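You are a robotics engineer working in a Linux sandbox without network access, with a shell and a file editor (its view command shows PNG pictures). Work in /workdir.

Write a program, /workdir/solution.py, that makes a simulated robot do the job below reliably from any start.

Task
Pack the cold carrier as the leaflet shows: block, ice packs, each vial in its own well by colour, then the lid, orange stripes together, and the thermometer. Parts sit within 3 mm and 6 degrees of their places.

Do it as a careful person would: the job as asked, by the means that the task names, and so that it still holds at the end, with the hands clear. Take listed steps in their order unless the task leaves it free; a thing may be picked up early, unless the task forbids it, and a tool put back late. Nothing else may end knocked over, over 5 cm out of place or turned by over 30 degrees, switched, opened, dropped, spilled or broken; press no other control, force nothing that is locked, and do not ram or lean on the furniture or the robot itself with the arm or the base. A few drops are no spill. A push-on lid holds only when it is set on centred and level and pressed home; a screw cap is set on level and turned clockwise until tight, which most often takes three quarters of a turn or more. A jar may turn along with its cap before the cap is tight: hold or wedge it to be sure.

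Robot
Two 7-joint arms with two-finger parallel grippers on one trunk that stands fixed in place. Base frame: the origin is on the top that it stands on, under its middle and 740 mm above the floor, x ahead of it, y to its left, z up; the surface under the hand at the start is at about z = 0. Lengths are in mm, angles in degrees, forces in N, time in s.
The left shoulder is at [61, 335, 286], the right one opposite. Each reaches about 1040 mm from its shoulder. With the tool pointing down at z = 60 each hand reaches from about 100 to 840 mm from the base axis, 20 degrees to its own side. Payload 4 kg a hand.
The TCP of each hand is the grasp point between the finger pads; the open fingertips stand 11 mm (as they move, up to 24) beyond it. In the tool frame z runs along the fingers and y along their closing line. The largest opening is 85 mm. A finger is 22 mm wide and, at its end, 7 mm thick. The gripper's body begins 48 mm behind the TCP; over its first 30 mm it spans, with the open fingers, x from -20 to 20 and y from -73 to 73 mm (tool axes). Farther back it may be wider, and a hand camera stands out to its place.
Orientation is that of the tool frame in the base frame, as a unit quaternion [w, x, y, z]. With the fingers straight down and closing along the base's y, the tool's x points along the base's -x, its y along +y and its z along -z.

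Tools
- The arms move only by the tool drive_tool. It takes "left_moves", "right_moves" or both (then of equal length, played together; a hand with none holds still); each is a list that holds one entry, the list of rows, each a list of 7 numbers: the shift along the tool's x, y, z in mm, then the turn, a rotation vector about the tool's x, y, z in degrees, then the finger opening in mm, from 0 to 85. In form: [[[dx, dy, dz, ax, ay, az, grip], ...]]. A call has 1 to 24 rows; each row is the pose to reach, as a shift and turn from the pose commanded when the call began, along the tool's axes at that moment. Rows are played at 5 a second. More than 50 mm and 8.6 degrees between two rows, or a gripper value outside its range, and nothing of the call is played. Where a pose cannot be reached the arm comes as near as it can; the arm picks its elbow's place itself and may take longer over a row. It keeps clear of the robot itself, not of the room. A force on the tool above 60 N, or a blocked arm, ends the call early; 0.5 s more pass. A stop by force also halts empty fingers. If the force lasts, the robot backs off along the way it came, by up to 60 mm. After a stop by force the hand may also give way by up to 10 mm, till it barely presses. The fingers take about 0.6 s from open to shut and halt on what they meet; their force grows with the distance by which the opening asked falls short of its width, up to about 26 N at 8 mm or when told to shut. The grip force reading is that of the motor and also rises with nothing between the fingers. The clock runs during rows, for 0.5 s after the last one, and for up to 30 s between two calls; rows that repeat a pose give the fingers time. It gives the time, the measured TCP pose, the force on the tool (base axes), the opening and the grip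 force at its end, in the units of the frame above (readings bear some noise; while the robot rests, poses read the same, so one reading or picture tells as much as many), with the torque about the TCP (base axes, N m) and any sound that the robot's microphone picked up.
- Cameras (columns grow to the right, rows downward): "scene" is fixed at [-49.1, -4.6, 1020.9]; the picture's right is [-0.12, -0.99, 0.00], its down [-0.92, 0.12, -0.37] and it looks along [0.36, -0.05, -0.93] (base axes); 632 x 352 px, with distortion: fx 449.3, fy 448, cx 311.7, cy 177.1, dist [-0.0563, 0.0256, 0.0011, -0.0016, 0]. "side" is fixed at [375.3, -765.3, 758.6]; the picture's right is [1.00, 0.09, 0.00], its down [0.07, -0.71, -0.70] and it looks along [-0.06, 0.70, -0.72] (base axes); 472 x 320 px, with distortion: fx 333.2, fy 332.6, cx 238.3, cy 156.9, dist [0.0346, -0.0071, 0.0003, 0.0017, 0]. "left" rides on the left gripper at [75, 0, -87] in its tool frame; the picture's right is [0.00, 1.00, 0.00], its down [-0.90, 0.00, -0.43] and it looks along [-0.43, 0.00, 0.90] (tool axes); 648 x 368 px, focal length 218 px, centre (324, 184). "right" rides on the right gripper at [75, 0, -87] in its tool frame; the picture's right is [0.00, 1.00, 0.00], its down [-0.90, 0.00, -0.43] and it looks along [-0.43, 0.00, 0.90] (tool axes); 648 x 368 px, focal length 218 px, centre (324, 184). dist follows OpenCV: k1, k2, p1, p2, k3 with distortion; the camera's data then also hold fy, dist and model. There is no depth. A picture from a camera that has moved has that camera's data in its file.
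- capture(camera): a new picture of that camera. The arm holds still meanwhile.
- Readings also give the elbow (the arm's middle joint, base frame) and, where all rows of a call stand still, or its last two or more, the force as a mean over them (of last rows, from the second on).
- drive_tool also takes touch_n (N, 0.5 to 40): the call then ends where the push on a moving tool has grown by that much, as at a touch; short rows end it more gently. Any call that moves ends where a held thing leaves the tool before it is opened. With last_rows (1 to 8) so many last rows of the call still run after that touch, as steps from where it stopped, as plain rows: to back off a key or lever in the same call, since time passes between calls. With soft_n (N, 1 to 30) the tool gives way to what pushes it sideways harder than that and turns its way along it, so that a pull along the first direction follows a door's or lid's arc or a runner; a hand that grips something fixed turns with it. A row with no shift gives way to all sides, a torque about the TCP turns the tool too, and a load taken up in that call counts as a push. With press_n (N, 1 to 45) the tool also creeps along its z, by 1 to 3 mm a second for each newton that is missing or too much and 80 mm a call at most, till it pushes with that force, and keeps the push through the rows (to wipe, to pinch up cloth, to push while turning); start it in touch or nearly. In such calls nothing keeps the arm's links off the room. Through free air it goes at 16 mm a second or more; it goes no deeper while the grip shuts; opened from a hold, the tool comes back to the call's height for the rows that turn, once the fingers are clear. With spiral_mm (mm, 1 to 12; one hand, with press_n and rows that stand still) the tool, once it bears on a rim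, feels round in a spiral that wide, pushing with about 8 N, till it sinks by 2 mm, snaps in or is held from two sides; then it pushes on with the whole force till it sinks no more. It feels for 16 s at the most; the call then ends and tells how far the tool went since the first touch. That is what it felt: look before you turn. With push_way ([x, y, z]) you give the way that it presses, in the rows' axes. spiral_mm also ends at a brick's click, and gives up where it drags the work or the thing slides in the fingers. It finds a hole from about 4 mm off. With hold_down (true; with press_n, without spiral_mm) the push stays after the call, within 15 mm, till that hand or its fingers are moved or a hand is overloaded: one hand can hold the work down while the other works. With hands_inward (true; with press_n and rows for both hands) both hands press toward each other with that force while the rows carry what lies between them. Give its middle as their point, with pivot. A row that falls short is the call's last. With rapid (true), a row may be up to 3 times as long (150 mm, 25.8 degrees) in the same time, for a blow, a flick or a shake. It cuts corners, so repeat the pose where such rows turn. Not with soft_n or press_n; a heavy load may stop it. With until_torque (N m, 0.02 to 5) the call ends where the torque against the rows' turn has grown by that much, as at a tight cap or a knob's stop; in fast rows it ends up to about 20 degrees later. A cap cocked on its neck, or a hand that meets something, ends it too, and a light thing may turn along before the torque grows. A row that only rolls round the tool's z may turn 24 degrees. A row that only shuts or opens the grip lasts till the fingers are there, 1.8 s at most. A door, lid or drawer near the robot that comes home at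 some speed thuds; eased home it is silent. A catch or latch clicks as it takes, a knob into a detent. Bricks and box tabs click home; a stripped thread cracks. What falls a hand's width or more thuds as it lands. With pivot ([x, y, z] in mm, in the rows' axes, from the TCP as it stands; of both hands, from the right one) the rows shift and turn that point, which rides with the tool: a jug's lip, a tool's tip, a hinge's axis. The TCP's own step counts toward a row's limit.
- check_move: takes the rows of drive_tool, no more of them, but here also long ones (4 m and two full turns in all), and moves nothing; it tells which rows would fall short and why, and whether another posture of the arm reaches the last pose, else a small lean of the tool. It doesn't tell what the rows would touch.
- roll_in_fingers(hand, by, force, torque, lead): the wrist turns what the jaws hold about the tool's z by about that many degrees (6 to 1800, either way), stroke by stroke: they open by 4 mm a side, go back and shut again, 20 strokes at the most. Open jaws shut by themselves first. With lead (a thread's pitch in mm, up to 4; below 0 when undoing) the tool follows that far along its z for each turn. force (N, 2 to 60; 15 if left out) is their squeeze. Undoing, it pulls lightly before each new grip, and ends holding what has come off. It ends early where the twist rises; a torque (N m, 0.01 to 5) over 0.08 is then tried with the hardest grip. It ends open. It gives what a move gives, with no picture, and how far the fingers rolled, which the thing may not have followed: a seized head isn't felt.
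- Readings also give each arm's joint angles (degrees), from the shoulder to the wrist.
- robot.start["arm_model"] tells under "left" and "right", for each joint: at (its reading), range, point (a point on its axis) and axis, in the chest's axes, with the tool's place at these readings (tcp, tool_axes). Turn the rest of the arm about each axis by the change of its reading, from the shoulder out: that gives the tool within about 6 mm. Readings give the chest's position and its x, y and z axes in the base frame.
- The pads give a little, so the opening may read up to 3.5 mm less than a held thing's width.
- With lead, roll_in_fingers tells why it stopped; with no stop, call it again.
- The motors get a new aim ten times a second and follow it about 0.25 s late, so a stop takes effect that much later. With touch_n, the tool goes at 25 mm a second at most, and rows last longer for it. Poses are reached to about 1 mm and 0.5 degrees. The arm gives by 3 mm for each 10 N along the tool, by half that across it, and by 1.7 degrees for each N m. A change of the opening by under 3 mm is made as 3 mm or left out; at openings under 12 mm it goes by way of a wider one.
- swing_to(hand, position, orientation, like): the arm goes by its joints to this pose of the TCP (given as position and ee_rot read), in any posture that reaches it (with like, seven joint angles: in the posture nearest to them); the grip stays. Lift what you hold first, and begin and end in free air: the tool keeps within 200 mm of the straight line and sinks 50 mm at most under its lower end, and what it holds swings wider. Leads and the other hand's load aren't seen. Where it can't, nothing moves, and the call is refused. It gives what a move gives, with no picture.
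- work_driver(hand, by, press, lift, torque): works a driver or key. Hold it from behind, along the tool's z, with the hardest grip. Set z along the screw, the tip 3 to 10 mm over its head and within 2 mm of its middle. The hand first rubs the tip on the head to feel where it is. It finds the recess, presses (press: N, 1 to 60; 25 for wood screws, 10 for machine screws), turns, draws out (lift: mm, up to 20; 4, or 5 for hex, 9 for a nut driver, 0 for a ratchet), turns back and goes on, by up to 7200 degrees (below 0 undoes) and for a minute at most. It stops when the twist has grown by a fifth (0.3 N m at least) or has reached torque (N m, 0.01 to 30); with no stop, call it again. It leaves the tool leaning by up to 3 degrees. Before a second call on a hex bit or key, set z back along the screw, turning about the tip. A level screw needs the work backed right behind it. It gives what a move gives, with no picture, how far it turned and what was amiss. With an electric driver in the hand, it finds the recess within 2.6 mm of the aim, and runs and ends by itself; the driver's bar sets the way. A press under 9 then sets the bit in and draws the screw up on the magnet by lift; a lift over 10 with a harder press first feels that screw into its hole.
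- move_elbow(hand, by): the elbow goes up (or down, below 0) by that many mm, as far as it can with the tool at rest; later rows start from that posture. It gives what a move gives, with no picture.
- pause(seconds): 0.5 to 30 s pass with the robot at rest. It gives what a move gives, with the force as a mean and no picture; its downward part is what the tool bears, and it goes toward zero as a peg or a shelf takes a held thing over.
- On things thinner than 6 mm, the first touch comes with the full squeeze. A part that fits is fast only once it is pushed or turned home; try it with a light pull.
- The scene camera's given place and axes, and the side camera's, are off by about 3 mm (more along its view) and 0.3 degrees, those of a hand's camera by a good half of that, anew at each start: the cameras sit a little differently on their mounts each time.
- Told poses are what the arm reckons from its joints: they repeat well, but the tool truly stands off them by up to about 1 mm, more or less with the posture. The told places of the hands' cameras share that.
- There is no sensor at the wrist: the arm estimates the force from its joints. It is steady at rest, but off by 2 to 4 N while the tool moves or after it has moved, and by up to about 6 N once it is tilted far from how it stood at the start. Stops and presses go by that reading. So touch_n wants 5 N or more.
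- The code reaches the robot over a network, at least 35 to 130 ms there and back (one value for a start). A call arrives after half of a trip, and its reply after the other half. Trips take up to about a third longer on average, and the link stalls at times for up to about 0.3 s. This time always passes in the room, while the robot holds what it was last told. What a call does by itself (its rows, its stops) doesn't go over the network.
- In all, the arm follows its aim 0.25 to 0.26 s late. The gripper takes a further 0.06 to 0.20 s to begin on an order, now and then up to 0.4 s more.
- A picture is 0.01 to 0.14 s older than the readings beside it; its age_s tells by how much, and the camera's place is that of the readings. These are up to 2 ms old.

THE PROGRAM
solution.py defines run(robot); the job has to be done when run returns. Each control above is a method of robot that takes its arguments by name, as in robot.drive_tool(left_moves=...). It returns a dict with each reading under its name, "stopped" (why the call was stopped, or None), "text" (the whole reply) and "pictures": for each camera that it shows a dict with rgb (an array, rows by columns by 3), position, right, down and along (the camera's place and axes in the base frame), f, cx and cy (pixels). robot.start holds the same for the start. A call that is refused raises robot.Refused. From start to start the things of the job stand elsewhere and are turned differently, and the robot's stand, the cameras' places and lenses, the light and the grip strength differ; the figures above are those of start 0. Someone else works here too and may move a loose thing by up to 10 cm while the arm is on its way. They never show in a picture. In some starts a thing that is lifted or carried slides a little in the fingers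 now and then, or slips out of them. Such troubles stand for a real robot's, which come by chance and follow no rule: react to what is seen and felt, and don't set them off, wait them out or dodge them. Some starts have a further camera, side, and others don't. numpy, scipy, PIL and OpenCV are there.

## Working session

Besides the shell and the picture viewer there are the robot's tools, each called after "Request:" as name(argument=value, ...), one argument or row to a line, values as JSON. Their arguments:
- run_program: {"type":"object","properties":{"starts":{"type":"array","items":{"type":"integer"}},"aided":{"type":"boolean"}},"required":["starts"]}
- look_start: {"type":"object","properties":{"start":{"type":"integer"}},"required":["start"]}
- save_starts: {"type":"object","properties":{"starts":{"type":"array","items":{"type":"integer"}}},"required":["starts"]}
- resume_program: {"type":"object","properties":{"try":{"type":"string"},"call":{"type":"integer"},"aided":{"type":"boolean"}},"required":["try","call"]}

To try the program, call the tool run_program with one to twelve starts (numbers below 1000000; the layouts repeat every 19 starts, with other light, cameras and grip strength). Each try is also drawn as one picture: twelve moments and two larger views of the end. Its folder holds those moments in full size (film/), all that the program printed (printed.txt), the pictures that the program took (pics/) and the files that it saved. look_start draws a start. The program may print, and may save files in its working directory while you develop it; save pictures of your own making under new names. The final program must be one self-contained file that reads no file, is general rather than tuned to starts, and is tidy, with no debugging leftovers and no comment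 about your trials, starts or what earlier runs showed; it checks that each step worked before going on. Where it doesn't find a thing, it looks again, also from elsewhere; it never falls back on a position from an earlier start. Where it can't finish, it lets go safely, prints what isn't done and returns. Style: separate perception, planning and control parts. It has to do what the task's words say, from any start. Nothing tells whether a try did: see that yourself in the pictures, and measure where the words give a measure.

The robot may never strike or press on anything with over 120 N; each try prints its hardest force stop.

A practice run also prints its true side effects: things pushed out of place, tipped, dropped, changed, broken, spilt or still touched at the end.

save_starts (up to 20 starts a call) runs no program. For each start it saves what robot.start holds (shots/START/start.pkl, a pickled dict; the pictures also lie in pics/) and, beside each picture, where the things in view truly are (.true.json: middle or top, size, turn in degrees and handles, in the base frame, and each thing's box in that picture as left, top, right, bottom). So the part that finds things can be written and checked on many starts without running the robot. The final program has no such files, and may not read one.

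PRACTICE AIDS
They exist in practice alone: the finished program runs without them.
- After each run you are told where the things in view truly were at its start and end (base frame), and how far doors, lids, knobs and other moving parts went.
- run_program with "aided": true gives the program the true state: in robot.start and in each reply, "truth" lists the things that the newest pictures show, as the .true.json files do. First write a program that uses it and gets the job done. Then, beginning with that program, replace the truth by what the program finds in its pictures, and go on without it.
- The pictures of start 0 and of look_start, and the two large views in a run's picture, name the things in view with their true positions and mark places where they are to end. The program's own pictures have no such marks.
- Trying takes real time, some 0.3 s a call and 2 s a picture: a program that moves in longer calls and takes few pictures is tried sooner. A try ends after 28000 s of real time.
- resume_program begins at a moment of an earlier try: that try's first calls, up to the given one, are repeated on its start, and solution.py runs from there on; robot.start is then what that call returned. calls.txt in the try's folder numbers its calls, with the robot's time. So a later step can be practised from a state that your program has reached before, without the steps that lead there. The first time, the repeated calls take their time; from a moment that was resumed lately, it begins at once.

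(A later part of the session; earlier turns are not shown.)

```bash
cd /workdir; cat src/c_perception.py
```

```text
# ======================================================================================
# Perception
# ======================================================================================

HUES = {"red": (0, 18), "orange": (-38, 16), "yellow": (-79, 16), "green": (-140, 22),
        "blue": (120, 16), "navy": (137, 12), "ice": (156, 10)}
SHADES = {"cream": (0, 0.25), "plain": (-0.5, -0.1), "dim": (0.2, -0.3), "dark": (-0.15, -0.5),
          "black": (-0.15, -0.5)}
CAMERA_MOUNT = shift(75.1, 0, -87.1) @ turn(y=-25.49) @ turn(z=90)


def fingertip(opening):
    """How far the fingertips stand beyond the TCP."""
    return np.sqrt(57.15 ** 2 - (opening / 2 - 5.8) ** 2) - 32.8


def finger_pieces(opening):
    """The corners of the convex pieces of both fingers, in the tool frame."""
    y, z = opening / 2, fingertip(opening)
    pad = [(11, y, z), (11, y + 7, z), (11, y + 8, z - 38), (11, y, z - 38)]
    links = [(12, y + 7, z - 19), (12, y + 12, z - 19), (13.5, y + 32, z - 52),
             (13.5, y / 2 + 54, -100), (19.5, 5, -88), (19.5, y + 1, z - 42)]
    return [np.vstack([np.multiply(piece, (x, side, 1)) for x in (-1, 1)])
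            for piece in (pad, links) for side in (-1, 1)]


def sample(image, uv, smooth=True):
    """The image's values at a two-dimensional array of places."""
    return cv2.remap(image, uv.astype(np.float32), None,
                     cv2.INTER_LINEAR if smooth else cv2.INTER_NEAREST)


class View:
    """A picture of a hand camera with the camera's pose, and what is derived from it."""

    def __init__(self, picture, camera, opening):
        self.camera, self.eye = camera, camera[:3, 3]
        self.distance = self.eye[2]  # about how far away the things in it are
        self.focal = picture["f"]
        self.centre = np.array([picture["cx"], picture["cy"]]) - 0.5
        self.rgb = picture["rgb"].astype(np.float32)
        red, green, blue = np.moveaxis(self.rgb, -1, 0)
        self.channels = np.dstack([0.3 * red + 0.59 * green + 0.11 * blue,
                                   1.5 * (red - green), 0.75 * (red + green) - 1.5 * blue])
        self.channels[..., 1:] = cv2.GaussianBlur(self.channels[..., 1:], (0, 0), 0.6)
        self.clear = self._clear_of_gripper(opening)
        self.edges, self.noise = self._find_edges()
        self.maps, self.spreads = {}, {}

    def _clear_of_gripper(self, opening):
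        clear = np.ones(self.rgb.shape[:2], np.uint8)
        for piece in finger_pieces(opening):
            uv = self.pixels(carry(inv(CAMERA_MOUNT), piece))
            cv2.fillConvexPoly(clear, cv2.convexHull(np.round(uv).astype(np.int32)), 0)
        clear[int(self.centre[1] + 0.64 * self.focal):] = 0
        return cv2.erode(clear, np.ones((5, 5)), borderValue=0)

    def _find_edges(self):
        """Thin edges as vectors of their doubled angle, and the slope that the grain causes."""
        smooth = cv2.GaussianBlur(self.channels, (0, 0), 0.8)
        dx, dy = (cv2.Sobel(smooth, cv2.CV_32F, *order, scale=1 / 8) for order in ((1, 0), (0, 1)))
        doubled = (dx * dx - dy * dy).sum(axis=2) + 2j * (dx * dy).sum(axis=2)
        slope, angle = np.sqrt(np.abs(doubled)), np.angle(doubled)
        noise = max(1.5, 2.0 * float(np.median(slope[self.clear > 0])))
        grid = np.dstack(np.indices(slope.shape)[::-1])
        across = np.dstack([np.cos(angle / 2), np.sin(angle / 2)])
        near, far = ([sample(slope, grid + side * step * across) for side in (-1, 1)]
                     for step in (1.0, 3.0))
        ridge = (slope - np.minimum(*far)).clip(0) * (slope >= np.maximum(*near)) * self.clear
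        weight = ridge ** 2 / (ridge ** 2 + noise ** 2)
        return np.dstack([weight * np.cos(angle), weight * np.sin(angle)]), noise

    def spread_edges(self, blur):
        """The edges, widened so that a line that passes nearby still meets them."""
        if blur not in self.spreads:
            spread = cv2.GaussianBlur(self.edges, (0, 0), blur) * (2.5 * blur)
            self.spreads[blur] = spread / np.maximum(norm(spread, axis=2, keepdims=True), 1)
        return self.spreads[blur]

    def likeness(self, colour):
        """How much each pixel has that colour, from 0 to 1, whatever the light is like."""
        if "chroma" not in self.maps:
            logs = np.log(cv2.GaussianBlur(self.rgb, (0, 0), 0.6) + 5)
            chroma = (logs[..., 0] - logs[..., 1]) + 1j * (logs[..., 2] - logs[..., 1])
            grey = (np.abs(chroma + 0.12j) < 0.2) & (self.clear > 0)
            cast = np.median(chroma[grey].real) + 1j * np.median(chroma[grey].imag)
            self.maps["chroma"] = chroma - cast
            self.maps["light"] = logs[..., 1] - np.median(logs[..., 1][grey])
        if colour not in self.maps:
            chroma, light = self.maps["chroma"], self.maps["light"]
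            vivid = np.clip((np.abs(chroma) - 0.14) / 0.16, 0, 1)
            if colour in HUES:
                hue, width = HUES[colour]
                like = vivid * np.exp(-0.5 * (wrap(np.angle(chroma, deg=True) - hue) / width) ** 2)
            else:
                start, full = SHADES[colour]
                like = (1 - vivid) * np.clip((light - start) / (full - start), 0, 1)
            self.maps[colour] = like.astype(np.float32)
        return self.maps[colour]

    def from_tool(self, tool):
        """A copy of the view that is told in the frame of the tool, to look at its load."""
        view = copy.copy(self)
        view.camera = inv(tool) @ self.camera
        view.eye, view.distance = view.camera[:3, 3], 160
        return view

    def past(self, load):
        """A copy of the view with the part masked out that a thing in the hand covers."""
        kept = np.ones_like(self.clear)
        for solid in load.shape.solids:
            uv = self.pixels(carry(inv(self.camera) @ load.pose, solid.surface(12)))
            cv2.fillConvexPoly(kept, cv2.convexHull(np.round(uv).astype(np.int32)), 0)
        view = copy.copy(self)
        view.clear = self.clear * cv2.erode(kept, np.ones((7, 7)))
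        view.edges, view.spreads = self.edges * view.clear[..., None], {}
        return view

    def without(self, things):
        """A copy of the view that lacks the edges which these things account for."""
        kept = np.ones_like(self.clear)
        for thing in things:
            outline = Outline.of(thing.shape, 2.0)
            points, _, uv, _, length = (a[0] for a in outline.project(self, thing.pose[None]))
            shown = (length > 0) & (outline.large | (thing.shape.reach < 30))
            shown[shown] = ~outline.hidden(self, thing.pose, points[shown], [])
            columns, rows = np.round(uv[shown]).astype(int).T
            kept[rows, columns] = 0
            if thing.shape is LEAFLET:
                face = carry(inv(self.camera) @ thing.pose, LEAFLET.marks[0][0].surface(30))
                if (face[:, 2] > 20).any():
                    corners = np.round(self.pixels(face[face[:, 2] > 20])).astype(np.int32)
                    cv2.fillConvexPoly(kept, cv2.convexHull(corners), 0)
        view = copy.copy(self)
        view.edges, view.spreads = self.edges * cv2.erode(kept, np.ones((5, 5)))[..., None], {}
        return view

    def colours(self, image, points):
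        """The values of an image of this view at points of the base frame."""
        uv = self.pixels(carry(inv(self.camera), points))
        return np.concatenate([sample(image, uv[None, first:first + 30000])[0]
                               for first in range(0, len(uv), 30000)])

    def pixels(self, points):
        """Where points of the camera's frame lie in the picture."""
        return points[..., :2] / np.maximum(points[..., 2:], 1) * self.focal + self.centre

    def shows(self, points):
        """Whether points of the base frame lie in the picture, clear of the gripper."""
        uv = self.pixels(carry(inv(self.camera), np.reshape(points, (-1, 3))))
        column, row = np.round(uv).astype(int).T
        rows, columns = self.clear.shape
        return self.clear[row.clip(0, rows - 1), column.clip(0, columns - 1)] > 0

    def is_near(self, points, shape):
        """Whether a shape at each of the points is near enough to be worth looking for."""
        return norm(points - self.eye, axis=1) < 1.35 * self.distance + shape.reach

    def hidden(self, points, things):
        """Whether one of the things stands in front of each point of the base frame."""
        hidden = np.zeros(points.shape[:-1], bool)
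        for thing in things:
            back = inv(thing.pose)
            own, eye = carry(back, points), carry(back, self.eye)
            for solid in thing.shape.solids:
                hidden |= solid.hides(own, eye, 0.5 if solid.top > 20 else -0.5)
        return hidden


class Outline:
    """Points along all the edges that a shape may show."""

    def __init__(self, shape, spacing):
        self.shape = shape
        solids = [] if shape.marks_only else shape.solids
        rings = [(solid, height, face, 1, 0) for solid in solids
                 for height, face in ((solid.top, 1), (solid.bottom, -1))
                 if solid.half[:2].max() > spacing / 2 and height not in shape.seams]
        rings += [(mark, mark.top, 1, 0, darker) for mark, darker in shape.marks]
        rows = [[x, y, height, -ny, nx, 0, nx * sided, ny * sided, face, length, darker,
                 prism.half.max() > 20]
                for prism, height, face, sided, darker in rings
                for (x, y), (nx, ny), length in zip(*prism.ring(spacing))]
        self.flanks = []
        for solid, side in itertools.product(solids, (-1, 1)):
            count = int(np.ceil(2 * solid.half[2] / spacing))
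            length = 2 * solid.half[2] / count
            self.flanks.append((solid, side, slice(len(rows), len(rows) + count)))
            rows += [[0, 0, solid.bottom + (k + 0.5) * length, 0, 0, 1, 0, 0, 0, length, 0,
                      solid.half.max() > 20] for k in range(count)]
        rows = np.array(rows, np.float32)
        self.points, self.tangents, self.sides = rows[:, :3], rows[:, 3:6], rows[:, 6:8]
        self.faces, self.lengths, self.darker = rows[:, 8:11].T
        self.large = rows[:, 11] > 0

    @classmethod
    def of(cls, shape, spacing):
        if spacing not in shape.outlines:
            shape.outlines[spacing] = cls(shape, spacing)
        return shape.outlines[spacing]

    def project(self, view, poses):
        """For a stack of poses: the points in the shape's frame and in the camera's, their
        pixels, the edges' directions there, and the length in pixels that each point shows."""
        local = (inv(view.camera) @ poses).astype(np.float32)
        eyes = -np.einsum("nij,ni->nj", local[:, :3, :3], local[:, :3, 3])
        facing = ((eyes[:, :2] @ self.sides.T > (self.points[:, :2] * self.sides).sum(axis=1))
                  | ((eyes[:, 2:] - self.points[:, 2]) * self.faces > 0))
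        points = np.tile(self.points, (len(poses), 1, 1))
        for solid, side, span in self.flanks:
            place, outside = solid.flank(eyes, side)
            points[:, span, :2], facing[:, span] = place[:, None], outside[:, None]
        seen = carry(local, points)
        depth = np.maximum(seen[..., 2:], 1)
        rays = seen[..., :2] / depth
        tangents = self.tangents @ local[:, :3, :3].transpose(0, 2, 1)
        along = (tangents[..., :2] - rays * tangents[..., 2:]) * (view.focal / depth)
        scale = np.hypot(along[..., 0], along[..., 1]) + 1e-6
        uv = rays * view.focal + view.centre.astype(np.float32)
        length = facing * sample(view.clear, uv, smooth=False) * scale * self.lengths
        return points, seen, uv, along / scale[..., None], length

    def hidden(self, view, pose, points, others):
        """Which of the points the shape's own body or other things hide."""
        eye = carry(inv(pose), view.eye)
        hidden = view.hidden(carry(pose, points), others)
        for solid in self.shape.solids:
            hidden |= solid.hides(points, eye, -1.2)
        return hidden


def in_sight(shape, poses, view):
    """The indices of the poses that the view shows from nearby, in handy portions."""
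    middles = carry(poses, shape.middle[None])[:, 0]
    chosen = np.flatnonzero(view.is_near(middles, shape) & (view.shows(middles) | (shape.reach > 80)))
    return [chosen[first:first + 2000] for first in range(0, len(chosen), 2000)]


def rate_places(shape, places, views):
    """A quick measure of how many of the views show any edges round each place."""
    sums = np.zeros((2, len(places)))
    for view in views:
        blur = 0.5 * shape.reach * view.focal / view.distance
        clear_edges = (norm(view.edges, axis=2) > 0.55).astype(np.float32)
        busy = np.minimum(cv2.GaussianBlur(clear_edges, (0, 0), blur) * blur / 0.5, 1)
        shown = view.shows(places) & view.is_near(places, shape)
        if shown.any():
            sums[:, shown] += [view.colours(busy, places[shown]), np.ones(shown.sum())]
    return sums[0] / (sums[1] + 0.3)


def rate_colours(shape, poses, views):
    """A quick measure of how well the views show the shape's colours at each pose."""
    sums = np.zeros((2, max(1, len(shape.patches)), len(poses)))
    for view in views if shape.patches else ():
        for part in in_sight(shape, poses, view):
            local = inv(view.camera) @ poses[part]
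            for index, (colour, points) in enumerate(shape.patches):
                uv = view.pixels(carry(local, points))
                clear = sample(view.clear, uv, smooth=False)
                sums[0, index, part] += (sample(view.likeness(colour), uv) * clear).mean(axis=1)
                sums[1, index, part] += clear.mean(axis=1)
    return (sums[0] / (sums[1] + 0.3)).mean(axis=0)


def rate_edges(shape, poses, views, step):
    """A quick measure of how well the views show the shape's edges within a step of each pose."""
    outline = Outline.of(shape, max(9.0, round(shape.reach / 2.5)))
    matched, total = np.zeros((2, len(poses)))
    for view in views:
        blur = max(0.7, round(step * view.focal / view.distance * 0.8) / 2)
        for part in in_sight(shape, poses, view):
            _, _, uv, along, length = outline.project(view, poses[part])
            matched[part] += (edge_match(view, blur, uv, along) * length).sum(axis=1)
            total[part] += length.sum(axis=1)
    return matched / (total + 2 * shape.reach)


def edge_match(view, blur, uv, along):
    """1 where the picture has an edge in that direction, -1 where one runs across it."""
    found = sample(view.spread_edges(blur), uv)
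    x, y = along[..., 0], along[..., 1]
    return found[..., 0] * (y * y - x * x) - found[..., 1] * (2 * x * y)


def judge(shape, pose, views, others):
    """The share of the shape's visible edges and colours that the views bear out, and the
    length of those edges in pixels. Edges across the main direction count apart, since a long
    line alone proves little."""
    outline = Outline.of(shape, 2.0 if shape.reach < 50 else 5.0)
    matched, total = np.zeros((2, 2))
    colours = np.zeros((len(shape.patches), 2))
    for view in views:
        points, _, uv, along, length = outline.project(view, pose[None])
        if not length.any():
            continue
        length = length[0] * ~outline.hidden(view, pose, points[0], others)
        doubled = (along[0] @ [1, 1j]) ** 2
        lengthwise = (doubled * np.conj(doubled @ length)).real > 0
        groups = np.array([lengthwise, ~lengthwise]) * length
        matched += groups @ edge_match(view, 0.9, uv, along)[0]
        total += groups.sum(axis=1)
        for sums, (colour, points) in zip(colours, shape.patches):
            points = carry(pose, points)
            shown = view.shows(points) & ~view.hidden(points, others)
            sums += view.colours(view.likeness(colour), points) @ shown, shown.sum()
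    colour = np.mean([like / count for like, count in colours if count] or [1.0])
    return matched / (total + shape.reach / 2) @ [0.6, 0.4], colour, total.sum()


def clutter(shape, pose, views):
    """The share of a shape's surroundings that is covered with edges."""
    ring = cylinder(2, 0, 0).ring(0.17)[1] @ np.eye(2, 3)
    points = carry(pose, shape.middle) + np.vstack([ring * (shape.reach + gap) for gap in (8, 14, 20, 26)])
    busy = np.concatenate([norm(view.colours(view.spread_edges(0.9), points), axis=1)[view.shows(points)]
                           for view in views]) > 0.45
    return busy.sum() / (len(busy) + 1)


def find_steps(view, uv, normals, darker, reach):
    """The distance along each normal to the clearest step in colour, and its clearness."""
    offsets = np.arange(-reach - 2, reach + 2.01, 0.25)
    line = uv[:, None] + offsets[:, None] * normals[:, None]
    aside = normals[:, None, ::-1] * [0.7, -0.7]
    profile = (sample(view.channels, line + aside) + sample(view.channels, line - aside)) / 2
    kernel = np.arange(-7, 8) * np.exp(-0.5 * (np.arange(-7, 8) / 2.4) ** 2)
    change = cv2.filter2D(profile, -1, kernel[None] * 4 / (kernel @ np.arange(-7, 8)))
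    slope = norm(change, axis=2) * (change[..., 0] * darker[:, None] >= 0)
    before, here, after = slope[:, 7:-9], slope[:, 8:-8], slope[:, 9:-7]
    merit = np.sqrt(here) * np.exp(-(offsets[8:-8] / reach) ** 2) * (here > before) * (here >= after)
    best = np.arange(len(uv)), merit.argmax(axis=1)
    before, here, after = before[best], here[best], after[best]
    fraction = 0.5 * (before - after) / np.minimum(before - 2 * here + after, -1e-6)
    clearness = (merit[best] > 0) * here ** 2 / (here ** 2 + (2 * view.noise) ** 2)
    return offsets[8:-8][best[1]] + 0.25 * fraction.clip(-1, 1), clearness


def fit(shape, guess, views, others, freedom, reaches=(4, 3, 2, 1.5, 1.5), pivot=None):
    """Moves a guessed pose till the shape's edges lie on those of the views.

    freedom tells how far the pivot, by default the shape's middle, may shift along, and the
    shape turn about, the axes of the views' frame.
    """
    outline = Outline.of(shape, 2.0 if shape.reach < 50 else 5.0)
    pivot = shape.middle if pivot is None else pivot
    middle = carry(guess, pivot)
    stiffness = np.diag(1 / np.square(freedom, dtype=float))
    pose, change, hidden = guess, np.zeros(6), {}
    for reach in reaches:
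        rows, misses, weights = [], [], []
        for view in views:
            points, seen, uv, along, length = (a[0] for a in outline.project(view, pose[None]))
            if not length.any():
                continue
            if view not in hidden or reach == reaches[2]:
                hidden[view] = outline.hidden(view, pose, points, others)
            use = (length > 0.2) & ~hidden[view]
            if not use.any():
                continue
            normals, seen = along[use, ::-1] * [-1, 1], seen[use]
            offset, clearness = find_steps(view, uv[use], normals, outline.darker[use], reach)
            depthwise = -(normals * seen[:, :2]).sum(axis=1) / seen[:, 2]
            pull = np.column_stack([normals, depthwise]) * view.focal / seen[:, 2:]
            pull = pull @ view.camera[:3, :3].T
            lever = (points[use] - pivot) @ pose[:3, :3].T
            rows.append(np.hstack([pull, np.radians(np.cross(lever, pull))]))
            misses.append(offset)
            weights.append(clearness * np.minimum(length[use], 3) * (1 + np.abs(outline.darker[use])))
        if not rows:
            break
        rows, misses, weights = np.vstack(rows), np.concatenate(misses), np.concatenate(weights)
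        step = np.zeros(6)
        for scale in reach * np.array([0.6, 0.4, 0.25, 0.25]):
            weighted = rows.T * (weights / (1 + ((misses - rows @ step) / scale) ** 2) ** 2)
            step = np.linalg.solve(weighted @ rows + stiffness, weighted @ misses - stiffness @ change)
        change += step
        pose = shift(*(middle + change[:3])) @ turn(*change[3:]) @ shift(*-middle) @ guess
    return pose


def best_apart(poses, scores, count, spacing, shape):
    """The best poses, leaving out those that nearly repeat a better one."""
    order = np.argsort(-scores)[:40 * count]
    probes = carry(poses[order], shape.probes).reshape(len(order), -1)
    kept, open_ = [], np.ones(len(order), bool)
    while open_.any() and len(kept) < count:
        kept.append(open_.argmax())
        open_ &= np.abs(probes - probes[kept[-1]]).max(axis=1) > spacing
    return poses[order[kept]], scores[order[kept]]


def search(shape, poses, views, step, freedom):
    """The likeliest poses of a shape, closed in on from a stack of poses that lie a step apart."""
    colours = rate_colours(shape, poses, views)
    likely = colours >= (0.6 if shape.reach < 150 else 0.4) * colours.max()
    poses = poses[likely]
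    scores = rate_edges(shape, poses, views, step) + 0.5 * colours[likely]
    dice = np.random.default_rng(0)
    loose = np.array(freedom) > 1
    beam = 60 if shape.reach < 40 else 30
    while step > 1.2:
        poses, scores = best_apart(poses, scores, beam, 1.5 * step, shape)
        step, beam = step / 1.6, max(5, int(beam / 1.8))
        for _ in range(2):
            moves = dice.uniform(-1, 1, (len(poses), 24, 6)) * loose * step
            moves[:, 0] = 0
            turns = Rotation.from_rotvec(moves[..., 3:].reshape(-1, 3) / shape.reach).as_matrix()
            trials = np.repeat(poses, 24, axis=0)
            middles = carry(trials, shape.middle[None])[:, 0] + moves[..., :3].reshape(-1, 3)
            trials[:, :3, :3] = turns @ trials[:, :3, :3]
            trials[:, :3, 3] = middles - trials[:, :3, :3] @ shape.middle
            rated = rate_edges(shape, trials, views, step) + 0.5 * rate_colours(shape, trials, views)
            rated = rated.reshape(-1, 24)
            poses = trials.reshape(-1, 24, 4, 4)[np.arange(len(poses)), rated.argmax(axis=1)]
            scores = rated.max(axis=1)
    return best_apart(poses, scores, 5, 4, shape)[0]


def stances(shape, tilts, step):
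    """Poses of a shape that rests at the origin with one of the tilts, facing any way."""
    poses = []
    for lean in tilts:
        pose = turn(*lean)
        middle, low = carry(pose, shape.middle), carry(pose, shape.skin)[:, 2].min()
        pose = shift(-middle[0], -middle[1], -low * any(lean)) @ pose
        count = int(np.ceil(2 * np.pi * shape.reach / (1.5 * step)))
        if shape.round and lean[0] % 180 == 0:
            count = 1
        poses += [turn(z=360 * k / count) @ pose for k in range(count)]
    return np.array(poses)


def calibrate(pictures):
    """How a hand camera truly sits in its told frame, from pictures of the open finger pads."""
    lines = [((7, 42.87, 11.45), (-7, 42.87, 11.45), 10, 1),
             ((-11, 42.87, 4), (-11, 42.87, -23), 14, 1),
             ((11, 44.25, 4), (11, 44.25, -23), 14, -1),
             ((11, 49.5, -8), (11, 49.5, -23), 8, 1),
             ((11, 46, -26.13), (11, 48.5, -26.13), 4, -1)]
    points = np.vstack([np.linspace(first, last, count) for first, last, count, _ in lines])
    tangents = np.vstack([[np.subtract(last, first)] * count for first, last, count, _ in lines])
    darker = np.concatenate([[sign] * count for _, _, count, sign in lines])
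    points, tangents = (np.vstack([half, half * [1, -1, 1]]) for half in (points, unit(tangents)))
    darker = np.concatenate([darker, -darker])

    def solve(view):
        def project(error, spots_):
            return view.pixels(carry(inv(CAMERA_MOUNT @ shift(*error[:3]) @ turn(*error[3:6])), spots_))

        error = np.zeros(7)
        for reach in (7, 4, 2.5, 2):
            uv = project(error, points)
            normals = unit(project(error, points + 0.1 * tangents) - uv)[:, ::-1] * [-1, 1]
            normals *= darker[:, None]
            offset, clearness = find_steps(view, uv, normals, np.ones(len(uv)), reach)
            found = uv + offset[:, None] * normals
            error = least_squares(lambda e: np.concatenate([
                np.sqrt(clearness) * (((found - project(e, points)) * normals).sum(1) - e[6]) / 0.15,
                e / [1.2, 1.2, 1.2, 0.1, 0.1, 0.1, 0.3]]), error, loss="soft_l1").x
        return error

    error = np.median([solve(View(picture, np.eye(4), 85)) for picture in pictures], axis=0)
    return shift(*error[:3]) @ turn(*error[3:6])
```

```bash
cd /workdir; cat src/d_scene.py
```

```text
TABLE = (50, 680, -620, 640)
FREE = (20, 20, 20, 20, 20, 20)
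LEVEL = (20, 20, 10, 0.1, 0.1, 20)
ON_TABLE = (20, 20, 1, 0.1, 0.1, 20)


def around(point, reach):
    """The part of the table within reach of a point, as (x0, x1, y0, y1)."""
    return (max(point[0] - reach, TABLE[0] - 60), point[0] + reach,
            point[1] - reach, point[1] + reach)


def about_middle(shape, pose, rotation):
    """The pose after a turn, given in the base frame's axes, about the shape's middle."""
    middle = carry(pose, shape.middle)
    return shift(*middle) @ rotation @ shift(*-middle) @ pose


def levelled(shape, pose):
    """The pose laid flat on the face that it nearly rests on; None if it clearly leans."""
    faces = np.vstack([np.eye(3), -np.eye(3)])
    if shape.round:
        faces = np.array([[0, 0, 1], [0, 0, -1], unit(pose[2, :3] * [1, 1, 0])])
    up = pose[:3, :3] @ faces[(faces @ pose[2, :3]).argmax()]
    if up[2] < np.cos(np.radians(14)):
        return None
    return about_middle(shape, pose, turn(*np.degrees(np.cross(up, [0, 0, 1]))))


def cap_end_up(pose, views, others):
    """A lying vial's pose with z toward the cap, which is the end that looks like the label."""
    shape = VIALS["white"]
    bands = spots([0], [0], (3.5, 6, 8, 19, 25, 31, 42, 44, 46.5))
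    contrast = np.zeros((2, 2))
    for view in views:
        points = carry(pose, bands)
        aside = np.cross(np.cross(pose[:3, 2], view.eye - points), pose[:3, 2])
        points += 6 * unit(aside)
        shown = (view.shows(points) & ~view.hidden(points, others)).reshape(3, 3)
        seen = np.log(view.colours(view.rgb, points) + 5).reshape(3, 3, 3)
        if shown.any(axis=1).all():
            low, label, high = (band[part].mean(axis=0) for band, part in zip(seen, shown))
            contrast += [[norm(low - label), 1], [norm(high - label), 1]]
    if contrast[0, 0] >= contrast[1, 0]:
        return pose
    return pose @ shift(z=shape.height) @ turn(x=180)


def read_needle(pose, views):
    """The thermometer's pose, turned as its red needle tells; None if the face isn't seen."""
    angles = np.radians(np.arange(360))
    rays = np.column_stack([np.cos(angles), np.sin(angles), np.zeros(360)])
    redness, count = np.zeros(360), 0
    for view in views:
        hub = carry(pose, np.array([0, 0, THERMOMETER.height]))
        if unit(view.eye - hub) @ pose[:3, 2] < 0.5 or norm(view.eye - hub) > 260:
            continue
        face = spots(*[np.arange(-2, 2.1, 0.2)] * 2, [0]) @ pose[:3, :3].T + hub
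        if not view.shows(hub + 10 * rays @ pose[:3, :3].T).all():
            continue
        dark = -view.colours(view.channels, face)[:, 0]
        weights = np.maximum(dark - np.percentile(dark, 85), 0) + 1e-6
        hub = weights @ face / weights.sum()
        for radius in np.arange(3.5, 9.1, 0.5):
            seen = view.colours(view.channels, hub + radius * rays @ pose[:3, :3].T)
            seen = seen[:, 1] - 0.5 * seen[:, 0]
            redness += seen - np.median(seen)
            count += 1
    if not count or redness.max() < 8 * count:
        return None
    peak = np.maximum(redness - 0.6 * redness.max(), 0)
    return pose @ turn(z=heading(peak @ rays) - NEEDLE_ANGLE)


def measure_load(load, views, opening, down):
    """The pose of a thing in the fingers, from views in the tool's frame; None if not seen.

    The pads fix it along their closing line. It can only turn about that line and slide on them,
    most likely in the direction down.
    """
    shape = CLOSE_UPS.get(load.shape, load.shape)
    pinch = np.array([0, 0, fingertip(opening) - 6])
    pivot = carry(inv(load.pose), pinch)

    down = unit(down * [1, 0, 1])
    across = np.cross([0, 1, 0], down)

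    def oddness(aside, sunk, angle):
        return 0.02 * np.abs(aside) + np.maximum(0.002 * sunk, -0.012 * sunk) + 0.004 * np.abs(angle)

    def rate(guess):
        pose = fit(shape, guess, views, [], 0.1 + np.append(np.abs(down), [0, 0.7, 0]) + [0, 0.2, 0, 0, 0, 0],
                   (2.5, 2, 1.5, 1.5), pivot)
        edges, colour, _ = judge(shape, pose, views, [])
        slid = carry(pose, pivot) - pinch
        return edges * min(1, colour + 0.25) - oddness(slid @ across, slid @ down, apart(pose, load.pose)[1]), pose

    moves = spots(np.arange(-6, 6.1, 1.5), np.arange(-4.5, 15.1, 1.5), np.arange(-40, 41, 2.5))
    slides = np.tile(np.eye(4), (len(moves), 1, 1))
    slides[:, :3, :3] = Rotation.from_rotvec(moves[:, 2:] * [0, 1, 0], degrees=True).as_matrix()
    slides[:, :3, 3] = pinch + moves[:, :2] @ [across, down]
    slides = slides @ shift(*-pinch) @ load.pose
    scores = rate_edges(shape, slides, views, 1.5) - 0.7 * oddness(*moves.T)
    rated = [rate(guess) for guess in (load.pose, *best_apart(slides, scores, 10, 2, shape)[0])]
    score, pose = max(rated, key=lambda pair: pair[0])
    measure_load.scores = rated[0], max(rated[1:], key=lambda pair: pair[0])
    return pose if score > 0.12 else None


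class Scene:
    """Where the things are, as far as the pictures have shown it."""

    def __init__(self):
        shapes = {"base": BASE, "leaflet": LEAFLET, "lid": LID, "first board": BOARD,
                  "second board": BOARD, "block": BLOCK, "first ice pack": ICE_PACK,
                  "second ice pack": ICE_PACK}
        shapes.update({f"{colour} vial": shape for colour, shape in VIALS.items()
                       if colour != "white"})
        shapes.update({"thermometer": THERMOMETER, "white vial": VIALS["white"]})
        self.things = {name: Thing(name, shape) for name, shape in shapes.items()}
        self.holes = []  # places where a board has, or may have, a hole

    def known(self, *left_out):
        return [thing for thing in self.things.values()
                if thing.pose is not None and thing not in left_out]

    def missing(self):
        return [thing for thing in self.things.values() if thing.pose is None]

    def seat(self, name):
        """The pose in which a part is to end, from that of the part that takes it."""
        seat, support, _ = STEPS[name]
        carrier, holder = self.things["base"].pose, self.things[support]
        if support in STEPS and holder.pose is not None:
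            options = [holder.pose @ turned @ inv(STEPS[support].seat)
                       for turned in symmetries(holder.shape)]
            carrier = min(options, key=lambda option: apart(option, carrier)[1])
        return carrier @ seat

    def is_seated(self, name):
        """Whether a part sits all the way down in its own hole."""
        thing, support = self.things[name], STEPS[name].support
        if thing.pose is None or (support in STEPS and not self.is_seated(support)):
            return False
        seat, top = self.seat(name), np.array([0, 0, thing.shape.height])
        pose = min((thing.pose @ turned for turned in symmetries(thing.shape)),
                   key=lambda pose: apart(pose, seat)[1])
        off = carry(pose, top) - carry(seat, top)
        return (norm(off[:2]) < 5 and abs(off[2]) < 2.8
                and apart(pose, seat)[1] < (16 if thing.shape.round else 5))

    def needle_error(self):
        """How far the thermometer is turned from the way that the leaflet shows."""
        turned = inv(self.seat("thermometer")) @ self.things["thermometer"].pose
        return heading(turned[:, 0])

    def is_done(self, name):
        thing = self.things[name]
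        return self.is_seated(name) and not (thing.turn_known and abs(self.needle_error()) > 3.5)

    def ground(self, places, thing):
        """The height of what a thing would rest on at each place."""
        heights = np.zeros(len(places))
        for other in self.known(thing):
            if other.shape.reach > max(50, 0.9 * thing.shape.reach) and tilt(other.pose) < 10:
                own = carry(inv(other.pose), places)
                for solid in other.shape.solids:
                    own[:, 2] = solid.middle[2]
                    over = (solid.distance(own) < 0) & (solid.half[:2].min() > 20)
                    heights = np.maximum(heights, over * (other.pose[2, 3] + solid.top))
        return heights

    def places(self, thing, views, area, step):
        """Points a step apart on the surfaces of the area, where the thing might be."""
        shape = thing.shape
        places = spots(np.arange(area[0], area[1] + step, step),
                       np.arange(area[2], area[3] + step, step), [0])
        for twin in self.known(thing):
            if twin.shape is shape:
                places = places[norm(places[:, :2] - twin.middle[:2], axis=1) > 0.9 * shape.girth]
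        for place in thing.refuted:
            places = places[norm(places[:, :2] - place[:2], axis=1) > 30]
        if thing.name in STEPS:
            seated = thing.name == "lid" and self.is_seated("lid")
            places[:, 2] = thing.pose[2, 3] if seated else self.ground(places, thing)
        if shape.reach < 80:
            busy = rate_places(shape, places + [0, 0, 15], views)
            places = places[busy >= 0.4 * busy.max()]
        return places

    def guesses(self, thing, tilts, places, step):
        """The poses in which the thing rests with one of the tilts at one of the places."""
        if thing.shape is LEAFLET:
            rests = np.array([turn(z=yaw) @ LEAFLET_STANCE for yaw in range(-12, 13, 4)])
        else:
            rests = stances(thing.shape, tilts, step)
        poses = np.repeat(rests, len(places), axis=0)
        poses[:, :3, 3] += np.tile(places, (len(rests), 1))
        standing = (poses[:, 2, 2] > 0.99) & (poses[:, 2, 3] > 10)
        return np.vstack([poses[~standing]] + [shift(z=-sink) @ poses[standing]
                                               for sink in thing.shape.sinks])

    def rate(self, thing, guess, views, bare):
        """Fits the thing from a guess; gives how well the pictures bear it out, and the pose.

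        A small thing outside the carrier has to show in the bare views, which lack the edges
        of all other things, and has to stand out from its surroundings.
        """
        shape, others = thing.shape, self.known(thing)
        loose = len(shape.rests) > 1
        poses = [fit(shape, guess, views, others, FREE if loose else ON_TABLE)]
        flats = [levelled(shape, pose) for pose in (poses[0], guess) if loose]
        for flat in [flat for flat in flats if flat is not None][:1]:
            poses.append(fit(shape, flat, views, others, LEVEL, (3, 2, 1.5, 1.5)))
        rated = []
        for bonus, pose in zip((0, 0.08 if shape is THERMOMETER else 0.03), poses):
            alone = shape.reach < 50 and not self.in_carrier(carry(pose, shape.middle))
            edges, colour, _ = judge(shape, pose, bare if alone else views, others)
            edges -= 2 * max(0, clutter(shape, pose, bare) - 0.04) if alone else 0
            rated.append(((edges + bonus) * min(1, colour + 0.25) * self.has_room(thing, pose), pose))
        return max(rated, key=lambda pair: pair[0])

    def in_carrier(self, point):
        base = self.things["base"].pose
        return base is not None and (np.abs(carry(inv(base), point))[:2] < BASE.solids[0].half[:2]).all()

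    def has_room(self, thing, pose):
        """Whether the thing can have that pose without being in the table or in another thing."""
        shape = thing.shape
        if shape is LEAFLET:
            return True
        skin, middle = carry(pose, shape.skin), carry(pose, shape.middle)
        top = skin[skin[:, 2] > skin[:, 2].max() - 3]
        for other in self.known(thing):
            if abs(other.shape.reach - shape.reach) < 5 and norm(other.middle - middle) < 0.8 * shape.girth:
                return False
            if other.shape.reach > shape.reach + 10:
                own = carry(inv(other.pose), top)
                gaps = np.min([solid.distance(own) for solid in other.shape.solids], axis=0)
                if gaps.min() < -5 or gaps.max() < 6:
                    return False
        return skin[:, 2].min() > -5

    def find(self, thing, views, area, hints=()):
        """Looks for the thing in the area and at the hinted poses; tells if it was found."""
        shape = thing.shape
        others = self.known(thing)
        bare = [view.without(others) for view in views]
        step = np.clip(round(shape.reach / 6), 5, 20)
        rated = [self.rate(thing, pose, views, bare) for pose in hints]
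        places = self.places(thing, bare, area, step) if area else None
        for tilts in shape.rests if area else ():
            freedom = (ON_TABLE if len(shape.rests) == 1 else
                       LEVEL if tilts is shape.rests[0] else FREE)
            guesses = self.guesses(thing, tilts, places, step)
            rated += [self.rate(thing, pose, views, bare)
                      for pose in search(shape, guesses, bare, step, freedom)]
            if max(score for score, _ in rated) > shape.sure:
                break
        self.rated = rated
        score, pose = max(rated, key=lambda pair: pair[0])
        if score < 0.7 * shape.sure:
            return False
        if shape in VIALS.values() and tilt(pose) > 25:
            pose = cap_end_up(pose, views, others)
        if shape.round and 3 < tilt(pose) < 177:
            pose = pose @ turn(z=heading(pose[2]))
        needle = read_needle(pose, views) if shape is THERMOMETER and tilt(pose) < 60 else None
        thing.pose, thing.turn_known = pose if needle is None else needle, needle is not None
        thing.doubtful = score < shape.sure
        return True

    def lose(self, thing):
        thing.last_place, thing.pose = thing.middle, None

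    def follow_carrier(self, views):
        """Finds the carrier again, with all that is in it; tells if it was found."""
        seated = [self.things[name] for name in STEPS if self.is_seated(name)]
        lead = self.things["lid" if self.is_seated("lid") else "base"]
        before = lead.pose
        if not self.find(lead, views, around(lead.middle, 120), [before]):
            return False
        for thing in seated + [self.things["base"]]:
            if thing is not lead:
                thing.pose = lead.pose @ inv(before) @ thing.pose
        return True

    def refine_block(self, views):
        """Measures where the seated block lies within the play of its pocket."""
        block = self.things["block"]
        pose = fit(BLOCK, self.seat("block"), views, self.known(block), (1, 1, 1, 0.1, 0.1, 1))
        block.pose = pose if max(apart(pose, self.seat("block"))) < 2.5 else self.seat("block")

    def review(self, views, *left_out):
        """Notes which of the other parts in the views have been moved."""
        for thing in self.known(*left_out):
            if thing.name not in STEPS or self.is_seated(thing.name):
                continue
            others = self.known(thing)
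            if judge(thing.shape, thing.pose, views, others)[2] < 6 * thing.shape.reach:
                continue
            bare = [view.without(others) for view in views]
            if self.rate(thing, thing.pose, views, bare)[0] < 0.5 * thing.shape.sure:
                before = thing.pose
                if self.find(thing, views, around(thing.middle, 120)) and thing.doubtful:
                    thing.pose = before

    def find_missing(self, views):
        for thing in self.missing():
            if self.find(thing, views, TABLE) and thing.shape is BOARD:
                self._tell_boards_apart(views)
            if thing.shape is ICE_PACK and thing.pose is not None:
                self.holes += list(carry(thing.pose, spots([0], (-20, 20), [0])))

    def _tell_boards_apart(self, views):
        """Gives the holes and the post to the board, and the end of it, that shows them best."""
        boards = [thing for thing in self.known() if thing.shape is BOARD]
        if len(boards) == 2:
            options = [(board, board.pose @ turn(z=yaw)) for board in boards for yaw in (0, 180)]
            board, pose = max(options, key=lambda option: judge(
                VIAL_HOLES, option[1], views, self.known(option[0]))[0])
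            board.shape, board.pose = VIAL_BOARD, pose
            self.holes += [carry(pose, hole.middle) for hole, _ in VIAL_BOARD.marks]
```

```bash
cd /workdir; cat src/e_planning.py
```

```text
# ======================================================================================
# Planning
# ======================================================================================

SHOULDERS = {"left": np.array([58, 333, 286]), "right": np.array([58, -333, 286])}
UPPER_ARM, FOREARM, HAND_LENGTH = 420.8, 314.4, 309.5
DOWN = np.diag([-1.0, 1, -1, 1])
ROW_SHIFT, ROW_TURN = 44, 7.5
TRAVEL_MARGIN, TRAVEL_HEIGHT = 10, 95
STAND = Thing("stand", Shape([cylinder(100, 0, 125), Prism(90, 60, 0, 60, 130, x=40)]
                             + [cylinder(104, 0, 340, 60, y) for y in (-330, 330)]), np.eye(4))
WALL = Shape([Prism(40, 1600, 0, 0, 500, x=20)])
IDLE_HAND = Shape([cylinder(220, -20, 360)])


def tool_pose(point, yaw=180, lean=0):
    """The tool pointing down at a point, with its camera on the far side unless turned."""
    return shift(*point) @ turn(z=yaw) @ DOWN @ turn(y=lean)


def raised(pose, by):
    return shift(z=by) @ pose


def glide(start, goal, long_way=False, spacing=ROW_SHIFT):
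    """Poses along the straight line to the goal, turning about the vertical either way round."""
    def lean_and_yaw(pose):
        axis = np.cross([0, 0, -1], pose[:3, 2])
        lean = unit(axis) * np.degrees(np.arctan2(norm(axis), -pose[2, 2]))
        return np.append(lean, heading((turn(*-lean) @ pose @ DOWN)[:, 0]))

    first, way = lean_and_yaw(start), goal[:3, 3] - start[:3, 3]
    change = lean_and_yaw(goal) - first
    change[3] = wrap(change[3]) - long_way * np.copysign(360, wrap(change[3]))
    count = int(np.ceil(max(norm(way) / spacing, (norm(change[:3]) + abs(change[3])) / ROW_TURN, 1)))
    return [shift(*(start[:3, 3] + part * way)) @ turn(*(first + part * change)[:3])
            @ turn(z=first[3] + part * change[3]) @ DOWN for part in np.arange(1, count + 1) / count]


def posture(hand, poses):
    """With the elbow up: the wrist's distance from the shoulder, its bend, and its roll, which
    has its limits at 0 and 360."""
    span = poses[..., :3, 3] - HAND_LENGTH * poses[..., :3, 2] - SHOULDERS[hand]
    distance, outward = norm(span, axis=-1, keepdims=True), unit(span)
    along = (UPPER_ARM ** 2 - FOREARM ** 2 + distance ** 2) / (2 * distance)
    upward = unit([0, 0, 1] - outward * outward[..., 2:])
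    elbow = along * outward + np.sqrt(np.maximum(UPPER_ARM ** 2 - along ** 2, 0)) * upward
    x, y, z = np.moveaxis(np.einsum("...ij,...i->...j", poses[..., :3, :3], unit(elbow - span)), -1, 0)
    return distance[..., 0], np.degrees(np.arccos(np.clip(-z, -1, 1))), np.degrees(np.arctan2(y, x)) % 360


def strain(hand, poses):
    """How awkward each pose is for the arm; infinite where it is out of reach."""
    distance, bend, roll = posture(hand, poses)
    lean = np.degrees(np.arccos(np.clip(-poses[..., 2, 2], -1, 1)))
    twist = np.abs(roll - 180)
    across = -np.sign(SHOULDERS[hand][1]) * poses[..., 1, 3]
    cost = (lean + 0.05 * twist + 0.08 * np.maximum(across, 0) + np.maximum(twist - 125, 0)
            + 0.5 * (np.maximum(290 - distance, 0) + np.maximum(distance - 660, 0))
            + np.maximum(bend - 100, 0) + 2 * np.maximum(30 - bend, 0))
    within = (distance > 255) & (distance < 715) & (bend < 112) & (twist < 158) & (lean < 65)
    return np.where(within, cost, np.inf)


def can_pass(hand, path):
    """Whether the wrist stays in reach and off the limit of its roll along a path."""
    distance, bend, roll = posture(hand, np.array(path))
    return (248 < distance.min() and distance.max() < 725 and bend.max() < 115
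            and np.abs(np.diff(roll)).max(initial=0) < 90)


@functools.lru_cache
def hand_balls(opening):
    """Balls in the tool frame that cover the hand, with more margin away from the fingertips."""
    points = []
    for piece in finger_pieces(opening):
        rim = piece[len(piece) // 2:]
        for first, last in zip(rim, np.roll(rim, 1, axis=0)):
            count = int(norm(last - first) / (4 if len(rim) == 4 else 8)) + 1
            edge = np.linspace(first, last, count, endpoint=False)
            points += [edge * [across, 1, 1] for across in np.linspace(-1, 1, 5)]
    points = np.vstack(points)
    body = np.array([(0, 0, z, 56) for z in range(-115, -330, -35)]
                    + [(82, 0, -98, 36), (62, 0, -140, 42)])
    return (np.vstack([points, body[:, :3]]),
            np.append(0.3 + 0.06 * (fingertip(opening) - points[:, 2]), body[:, 3]))


def clearance(poses, opening, obstacles, load=None):
    """The least gap between the hand, with its load, and the table or an obstacle; and the
    least height above the table."""
    points, radii = hand_balls(round(opening))
    if load:
        points = np.vstack([points, carry(load.pose, load.shape.skin)])
        radii = np.append(radii, np.zeros(len(load.shape.skin)))
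    points, radii = carry(np.array(poses), points).reshape(-1, 3), np.tile(radii, len(poses))
    gap = height = (points[:, 2] - radii).min()
    for thing in obstacles:
        near = np.flatnonzero(norm(points - thing.middle, axis=1) - radii < thing.shape.reach + 25)
        if len(near):
            own = carry(inv(thing.pose), points[near])
            gap = min(gap, *((solid.distance(own) - radii[near]).min() for solid in thing.shape.solids))
    return gap, height


@dataclass(eq=False)
class Grasp:
    pose: np.ndarray  # of the tool, in the thing's frame
    width: float
    cost: float


def pinches(frame, width, leans, beyond, aside=0.0, cost=0.0):
    """Grasps that close along the frame's y and lean about it.

    The frame's origin comes to lie that far behind the fingertips and aside of their middle.
    """
    return [Grasp(frame @ DOWN @ turn(y=side * lean) @ shift(-side * aside, 0, beyond - fingertip(width))
                  @ turn(z=flip), width, cost)
            for lean in leans for side in ((1, -1) if lean else (1,)) for flip in (0, 180)]


@functools.lru_cache
def grasps_of(shape):
    across = turn(z=90)
    if shape is LID:
        grasps = pinches(shift(z=85), 16, (0,), 12) + pinches(shift(z=85), 16, (10, 20, 30), 9)
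    elif shape is BLOCK:
        grasps = (pinches(shift(z=38), 54, (0,), 8.5) + pinches(shift(z=38), 54, (10, 20), 6)
                  + pinches(shift(36, 0, 30), 54, (45, 135), 8, cost=60)
                  + pinches(shift(36, 0, 12), 54, (45, 135), 8, cost=60)
                  + pinches(shift(z=4), 54, (180,), 6, cost=60))
    elif shape is ICE_PACK:
        grasps = (pinches(shift(z=58) @ across, 18, (0,), 6.5) + pinches(shift(z=58) @ across, 18, (10, 20), 5)
                  + pinches(shift(z=58) @ across, 18, (20, 30), 2, cost=5)
                  + pinches(shift(0, 19, 59) @ across, 18, (45,), 3, cost=20)
                  + pinches(shift(z=54), 56, (0, 15, 30), 10, cost=25)
                  + pinches(shift(z=56), 56, (35, 45, 55), 5, 5.5, cost=25))
    elif shape is THERMOMETER:
        grasps = (pinches(shift(z=43), 32, (0,), 6.5) + pinches(shift(z=43), 32, (10,), 5)
                  + pinches(shift(z=44), 32, (20, 35, 45, 55), 3.2, -3.5)
                  + pinches(shift(z=39.2), 32, (125, 135, 145), 3.2, 3.5)
                  + pinches(shift(10.5, 0, 41.7) @ turn(y=90) @ across, 12.5, (0,), 5.5, cost=30))
    else:
        grasps = (pinches(shift(z=42), 13, (0, 10), 9) + pinches(shift(z=43), 13, (20, 30), 7)
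                  + pinches(shift(z=44), 13, (40, 50), 4, cost=5)
                  + pinches(shift(z=44.5), 13, (35, 45, 55), 3.7, 7.3, cost=10)
                  + pinches(shift(z=8), 13, (135,), 4, cost=10)
                  + pinches(shift(z=25), 13, (90,), 5, cost=20))
    found = {}
    for turned, grasp in itertools.product(symmetries(shape), grasps):
        pose = turned @ grasp.pose
        found.setdefault(pose_key(pose), Grasp(pose, grasp.width, grasp.cost))
    return list(found.values())


def pose_key(pose):
    return (np.round(pose, 2) + 0.0).tobytes()


@dataclass
class Transfer:
    """A way to bring a thing to a target with one grasp."""
    cost: float
    hand: str
    grasp: Grasp
    pick: np.ndarray
    opening: float
    place: np.ndarray
    release: float


class Planner:
    """Chooses grasps, viewpoints and routes that keep clear of what the scene holds."""

    def __init__(self, scene):
        self.scene = scene
        self.failures = []  # (hand, tool pose) of what has gone wrong before

    def obstacles(self, hand, *left_out):
        leaflet = self.scene.things["leaflet"].pose
        wall = Thing("wall", WALL, shift(700 if leaflet is None else leaflet[0, 3] + 170))
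        idle = Thing("idle hand", IDLE_HAND, shift(*parking("left" if hand == "right" else "right")[:3, 3]))
        return self.scene.known(*left_out) + [STAND, wall, idle]

    def routes(self, hand, start, goal, opening, load=None):
        """Paths that rise, cross and sink to the goal, the lowest first."""
        obstacles = self.obstacles(hand)
        far = norm(goal[:2, 3] - start[:2, 3]) > 130 or apart(start, goal)[1] > 40
        for extra in (0, 20, 45, 80, 130, 190):
            height = max(start[2, 3], goal[2, 3]) + extra
            first, last = (raised(pose, height - pose[2, 3]) for pose in (start, goal))
            middle = tool_pose((400, (start[1, 3] + goal[1, 3]) / 2, height))
            crossings = [glide(first, last), glide(first, last, True)]
            if far:
                crossings += [glide(first, middle, there) + glide(middle, last, on)
                              for there, on in itertools.product((False, True), repeat=2)]
            rise = glide(start, first) + [first] if height > start[2, 3] + 5 else []
            sink = [last] + glide(last, goal) if height > goal[2, 3] + 5 else []
            for crossing in crossings:
                path = rise + crossing + sink if rise or sink or far else glide(start, goal)
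                if can_pass(hand, [start] + path):
                    gap, lowest = clearance([first] + crossing, opening, obstacles, load)
                    if gap >= TRAVEL_MARGIN and (lowest >= TRAVEL_HEIGHT or not far):
                        yield path

    def in_the_clear(self, hand, pose, opening, load=None):
        """The pose, raised as little as it takes to be clear of everything; None if it can't be."""
        obstacles = self.obstacles(hand)
        for extra in (0, 15, 30, 50, 75, 105):
            higher = raised(pose, extra)
            if (can_pass(hand, [higher]) and 12 < posture(hand, higher)[2] < 348
                    and clearance([higher], opening, obstacles, load)[0] >= TRAVEL_MARGIN + 3):
                return higher
        return None

    def beside(self, hand, pose, spread, opening, load=None):
        """Viewpoints to the sides of a pose, the most useful first."""
        sideways = unit(pose[:3, 1] * [1, 1, 0])
        options = []
        for cost, angle in ((0, 0), (0, 180), (60, 90), (60, -90)):
            moved = shift(*carry(turn(z=angle), spread * sideways)) @ pose
            moved = self.in_the_clear(hand, moved, opening, load)
            if moved is not None:
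                options.append((cost + moved[2, 3] + min(strain(hand, moved), 150), moved))
        return [moved for _, moved in sorted(options, key=lambda option: option[0])]

    def viewpoint(self, hand, point, distance):
        """A handy pose of the open hand that looks at a point from a distance; None if none."""
        poses = np.array([tool_pose(point, yaw, lean) @ shift(z=-distance)
                          for yaw in range(0, 360, 30) for lean in (0, -20, 20, -35, 35)])
        costs = strain(hand, poses) + 30 * (1 - poses[:, 0, 0])
        for index in np.argsort(costs)[:12]:
            pose = self.in_the_clear(hand, poses[index], 85) if costs[index] < np.inf else None
            if pose is not None:
                return pose
        return None

    def _finger_room(self, hand, pose, width, gaps, obstacles):
        """The cost of the tightness round a pose, and how far the fingers may open there."""
        column = [raised(pose, height) for height in (0, 7, 16, 30, 50)]
        if not can_pass(hand, column):
            return np.inf, width
        shut = clearance([pose], width, obstacles[1:])[0]
        best = np.inf, width
        for narrowness, gap in gaps if shut > -1 else ():
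            spare = min(shut, clearance(column, width + gap, obstacles)[0])
            if spare > -1:
                best = min(best, (narrowness + 4 * max(0, 4 - spare) + 30 * max(0, -spare), width + gap))
            if spare >= min(shut, 4):
                break
        again = sum(hand == tried and max(apart(pose, failed)) < 12 for tried, failed in self.failures)
        return best[0] + 25 * again, best[1]

    def transfers(self, tools, thing, targets, grasps=None):
        """Ways to bring a thing to one of the (pose, cost) targets, the best first.

        tools gives the present pose of each hand that may do it. With grasps given, the thing
        is in the hand already.
        """
        held, grasps = grasps is not None, grasps or grasps_of(thing.shape)
        poses = np.array([grasp.pose for grasp in grasps])
        places = np.array([pose for pose, _ in targets])[:, None] @ poses
        hands, costs, picks = list(tools), [], {}
        for hand in hands:
            picks[hand] = tools[hand][None] if held else thing.pose @ poses
            now, then, last = (posture(hand, pose)[2] for pose in (tools[hand], picks[hand], places))
            costs.append([grasp.cost for grasp in grasps] + np.array([[cost] for _, cost in targets])
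                         + (0 if held else strain(hand, picks[hand])) + strain(hand, places)
                         + 0.06 * np.abs(then - now) + (0.3 if held else 0.03) * np.abs(last - then))
        costs, rooms, ready = np.array(costs), {}, []

        def room(hand, pose, grasp, thing_pose, gaps):
            key = hand, pose_key(pose), gaps
            if key not in rooms:
                obstacles = [Thing(thing.name, thing.shape, thing_pose)] + self.obstacles(hand, thing)
                rooms[key] = self._finger_room(hand, pose, grasp.width, gaps, obstacles)
            return rooms[key]

        for flat in np.argsort(costs, axis=None)[:np.isfinite(costs).sum()]:
            while ready and ready[0][0] <= costs.flat[flat]:
                yield heapq.heappop(ready)[2]
            which, target, index = np.unravel_index(flat, costs.shape)
            hand, grasp, place = hands[which], grasps[index], places[target, index]
            pick = picks[hand][index]
            tight, opening = (0, 0) if held else room(
                hand, pick, grasp, thing.pose, ((0, 22), (6, 15), (16, 10)))
            if tight < np.inf:
                cramped, release = room(hand, place, grasp, targets[target][0], ((0, 14), (4, 9)))
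                cost = costs.flat[flat] + tight + cramped
                if cost < np.inf:
                    heapq.heappush(ready, (cost, flat, Transfer(cost, hand, grasp, pick, opening, place, release)))
        while ready:
            yield heapq.heappop(ready)[2]

    def free_spots(self, thing, near):
        """Flat, empty places where a thing can be set down, the handiest first."""
        places = spots(range(220, 521, 20), range(-500, 501, 20), [0])
        places[:, 2] = self.scene.ground(places, thing)
        room = np.full(len(places), 110.0)
        for offset in spots((-1, 0, 1), (-1, 0, 1), [0]) * (thing.shape.reach + 20):
            room[self.scene.ground(places + offset, thing) != places[:, 2]] = 0
        for hole in self.scene.holes:
            room = np.minimum(room, 2 * norm(places[:, :2] - hole[:2], axis=1))
        for other in self.obstacles("left", thing):
            own = carry(inv(other.pose), places + [0, 0, 10])
            for solid in other.shape.solids:
                if solid is not BOARD.solids[0]:
                    room = np.minimum(room, solid.distance(own))
        merit = (room - 0.05 * norm(places[:, :2] - near[:2], axis=1) - 0.1 * np.abs(places[:, 0] - 380)
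                 + 30 * (places[:, 2] > 0) - 1000 * (places[:, 2] > BOARD_TOP + 5))
        return places[np.argsort(-merit)]

    def rests(self, thing, near):
        """Poses in which a thing can lie or stand at a free spot."""
        spot = self.free_spots(thing, near)[0]
        tilts = [lean for group in thing.shape.rests for lean in group
                 if lean[0] % 90 == lean[1] % 90 == 0]
        if thing.shape is THERMOMETER:
            tilts = [(90, 0), (180, 0)]
        step = 2 * np.pi * thing.shape.reach / (1.5 * 7.9)
        return shift(*spot) @ stances(thing.shape, tilts, step)

    def way_out(self, hand, tool, load, width):
        """A way to set a load down at a free spot: flat if it can be, else as it hangs."""
        thing, grasp = self.scene.things[load.name], Grasp(inv(load.pose), width, 0)
        rests = [(rest @ turned, 0) for rest in self.rests(thing, tool[:3, 3]) for turned in symmetries(thing.shape)]
        transfer = next(self.transfers({hand: tool}, thing, rests, [grasp]), None)
        if transfer is None:
            spot = self.free_spots(thing, tool[:3, 3])[0]
            place = tool_pose(spot, heading(tool[:, 0]) + 180)
            place = raised(place, -min(clearance([place], width, [], load)[1] - spot[2], 0))
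            transfer = Transfer(0, hand, grasp, tool, width, place, min(width + 20, 85))
        return transfer

    def detours(self, tools, thing, targets):
        """Ways to lay a thing down afresh, so that a second grasp can bring it to a target."""
        stops = []
        for rest in self.rests(thing, thing.middle):
            thing.pose, before = rest, thing.pose
            onward = next(self.transfers(tools, thing, targets), None)
            thing.pose = before
            if onward:
                stops += [(rest @ turned, onward.cost) for turned in symmetries(thing.shape)]
        return self.transfers(tools, thing, stops) if stops else iter(())


def parking(hand):
    return tool_pose((330, np.copysign(560, SHOULDERS[hand][1]), 320))
```

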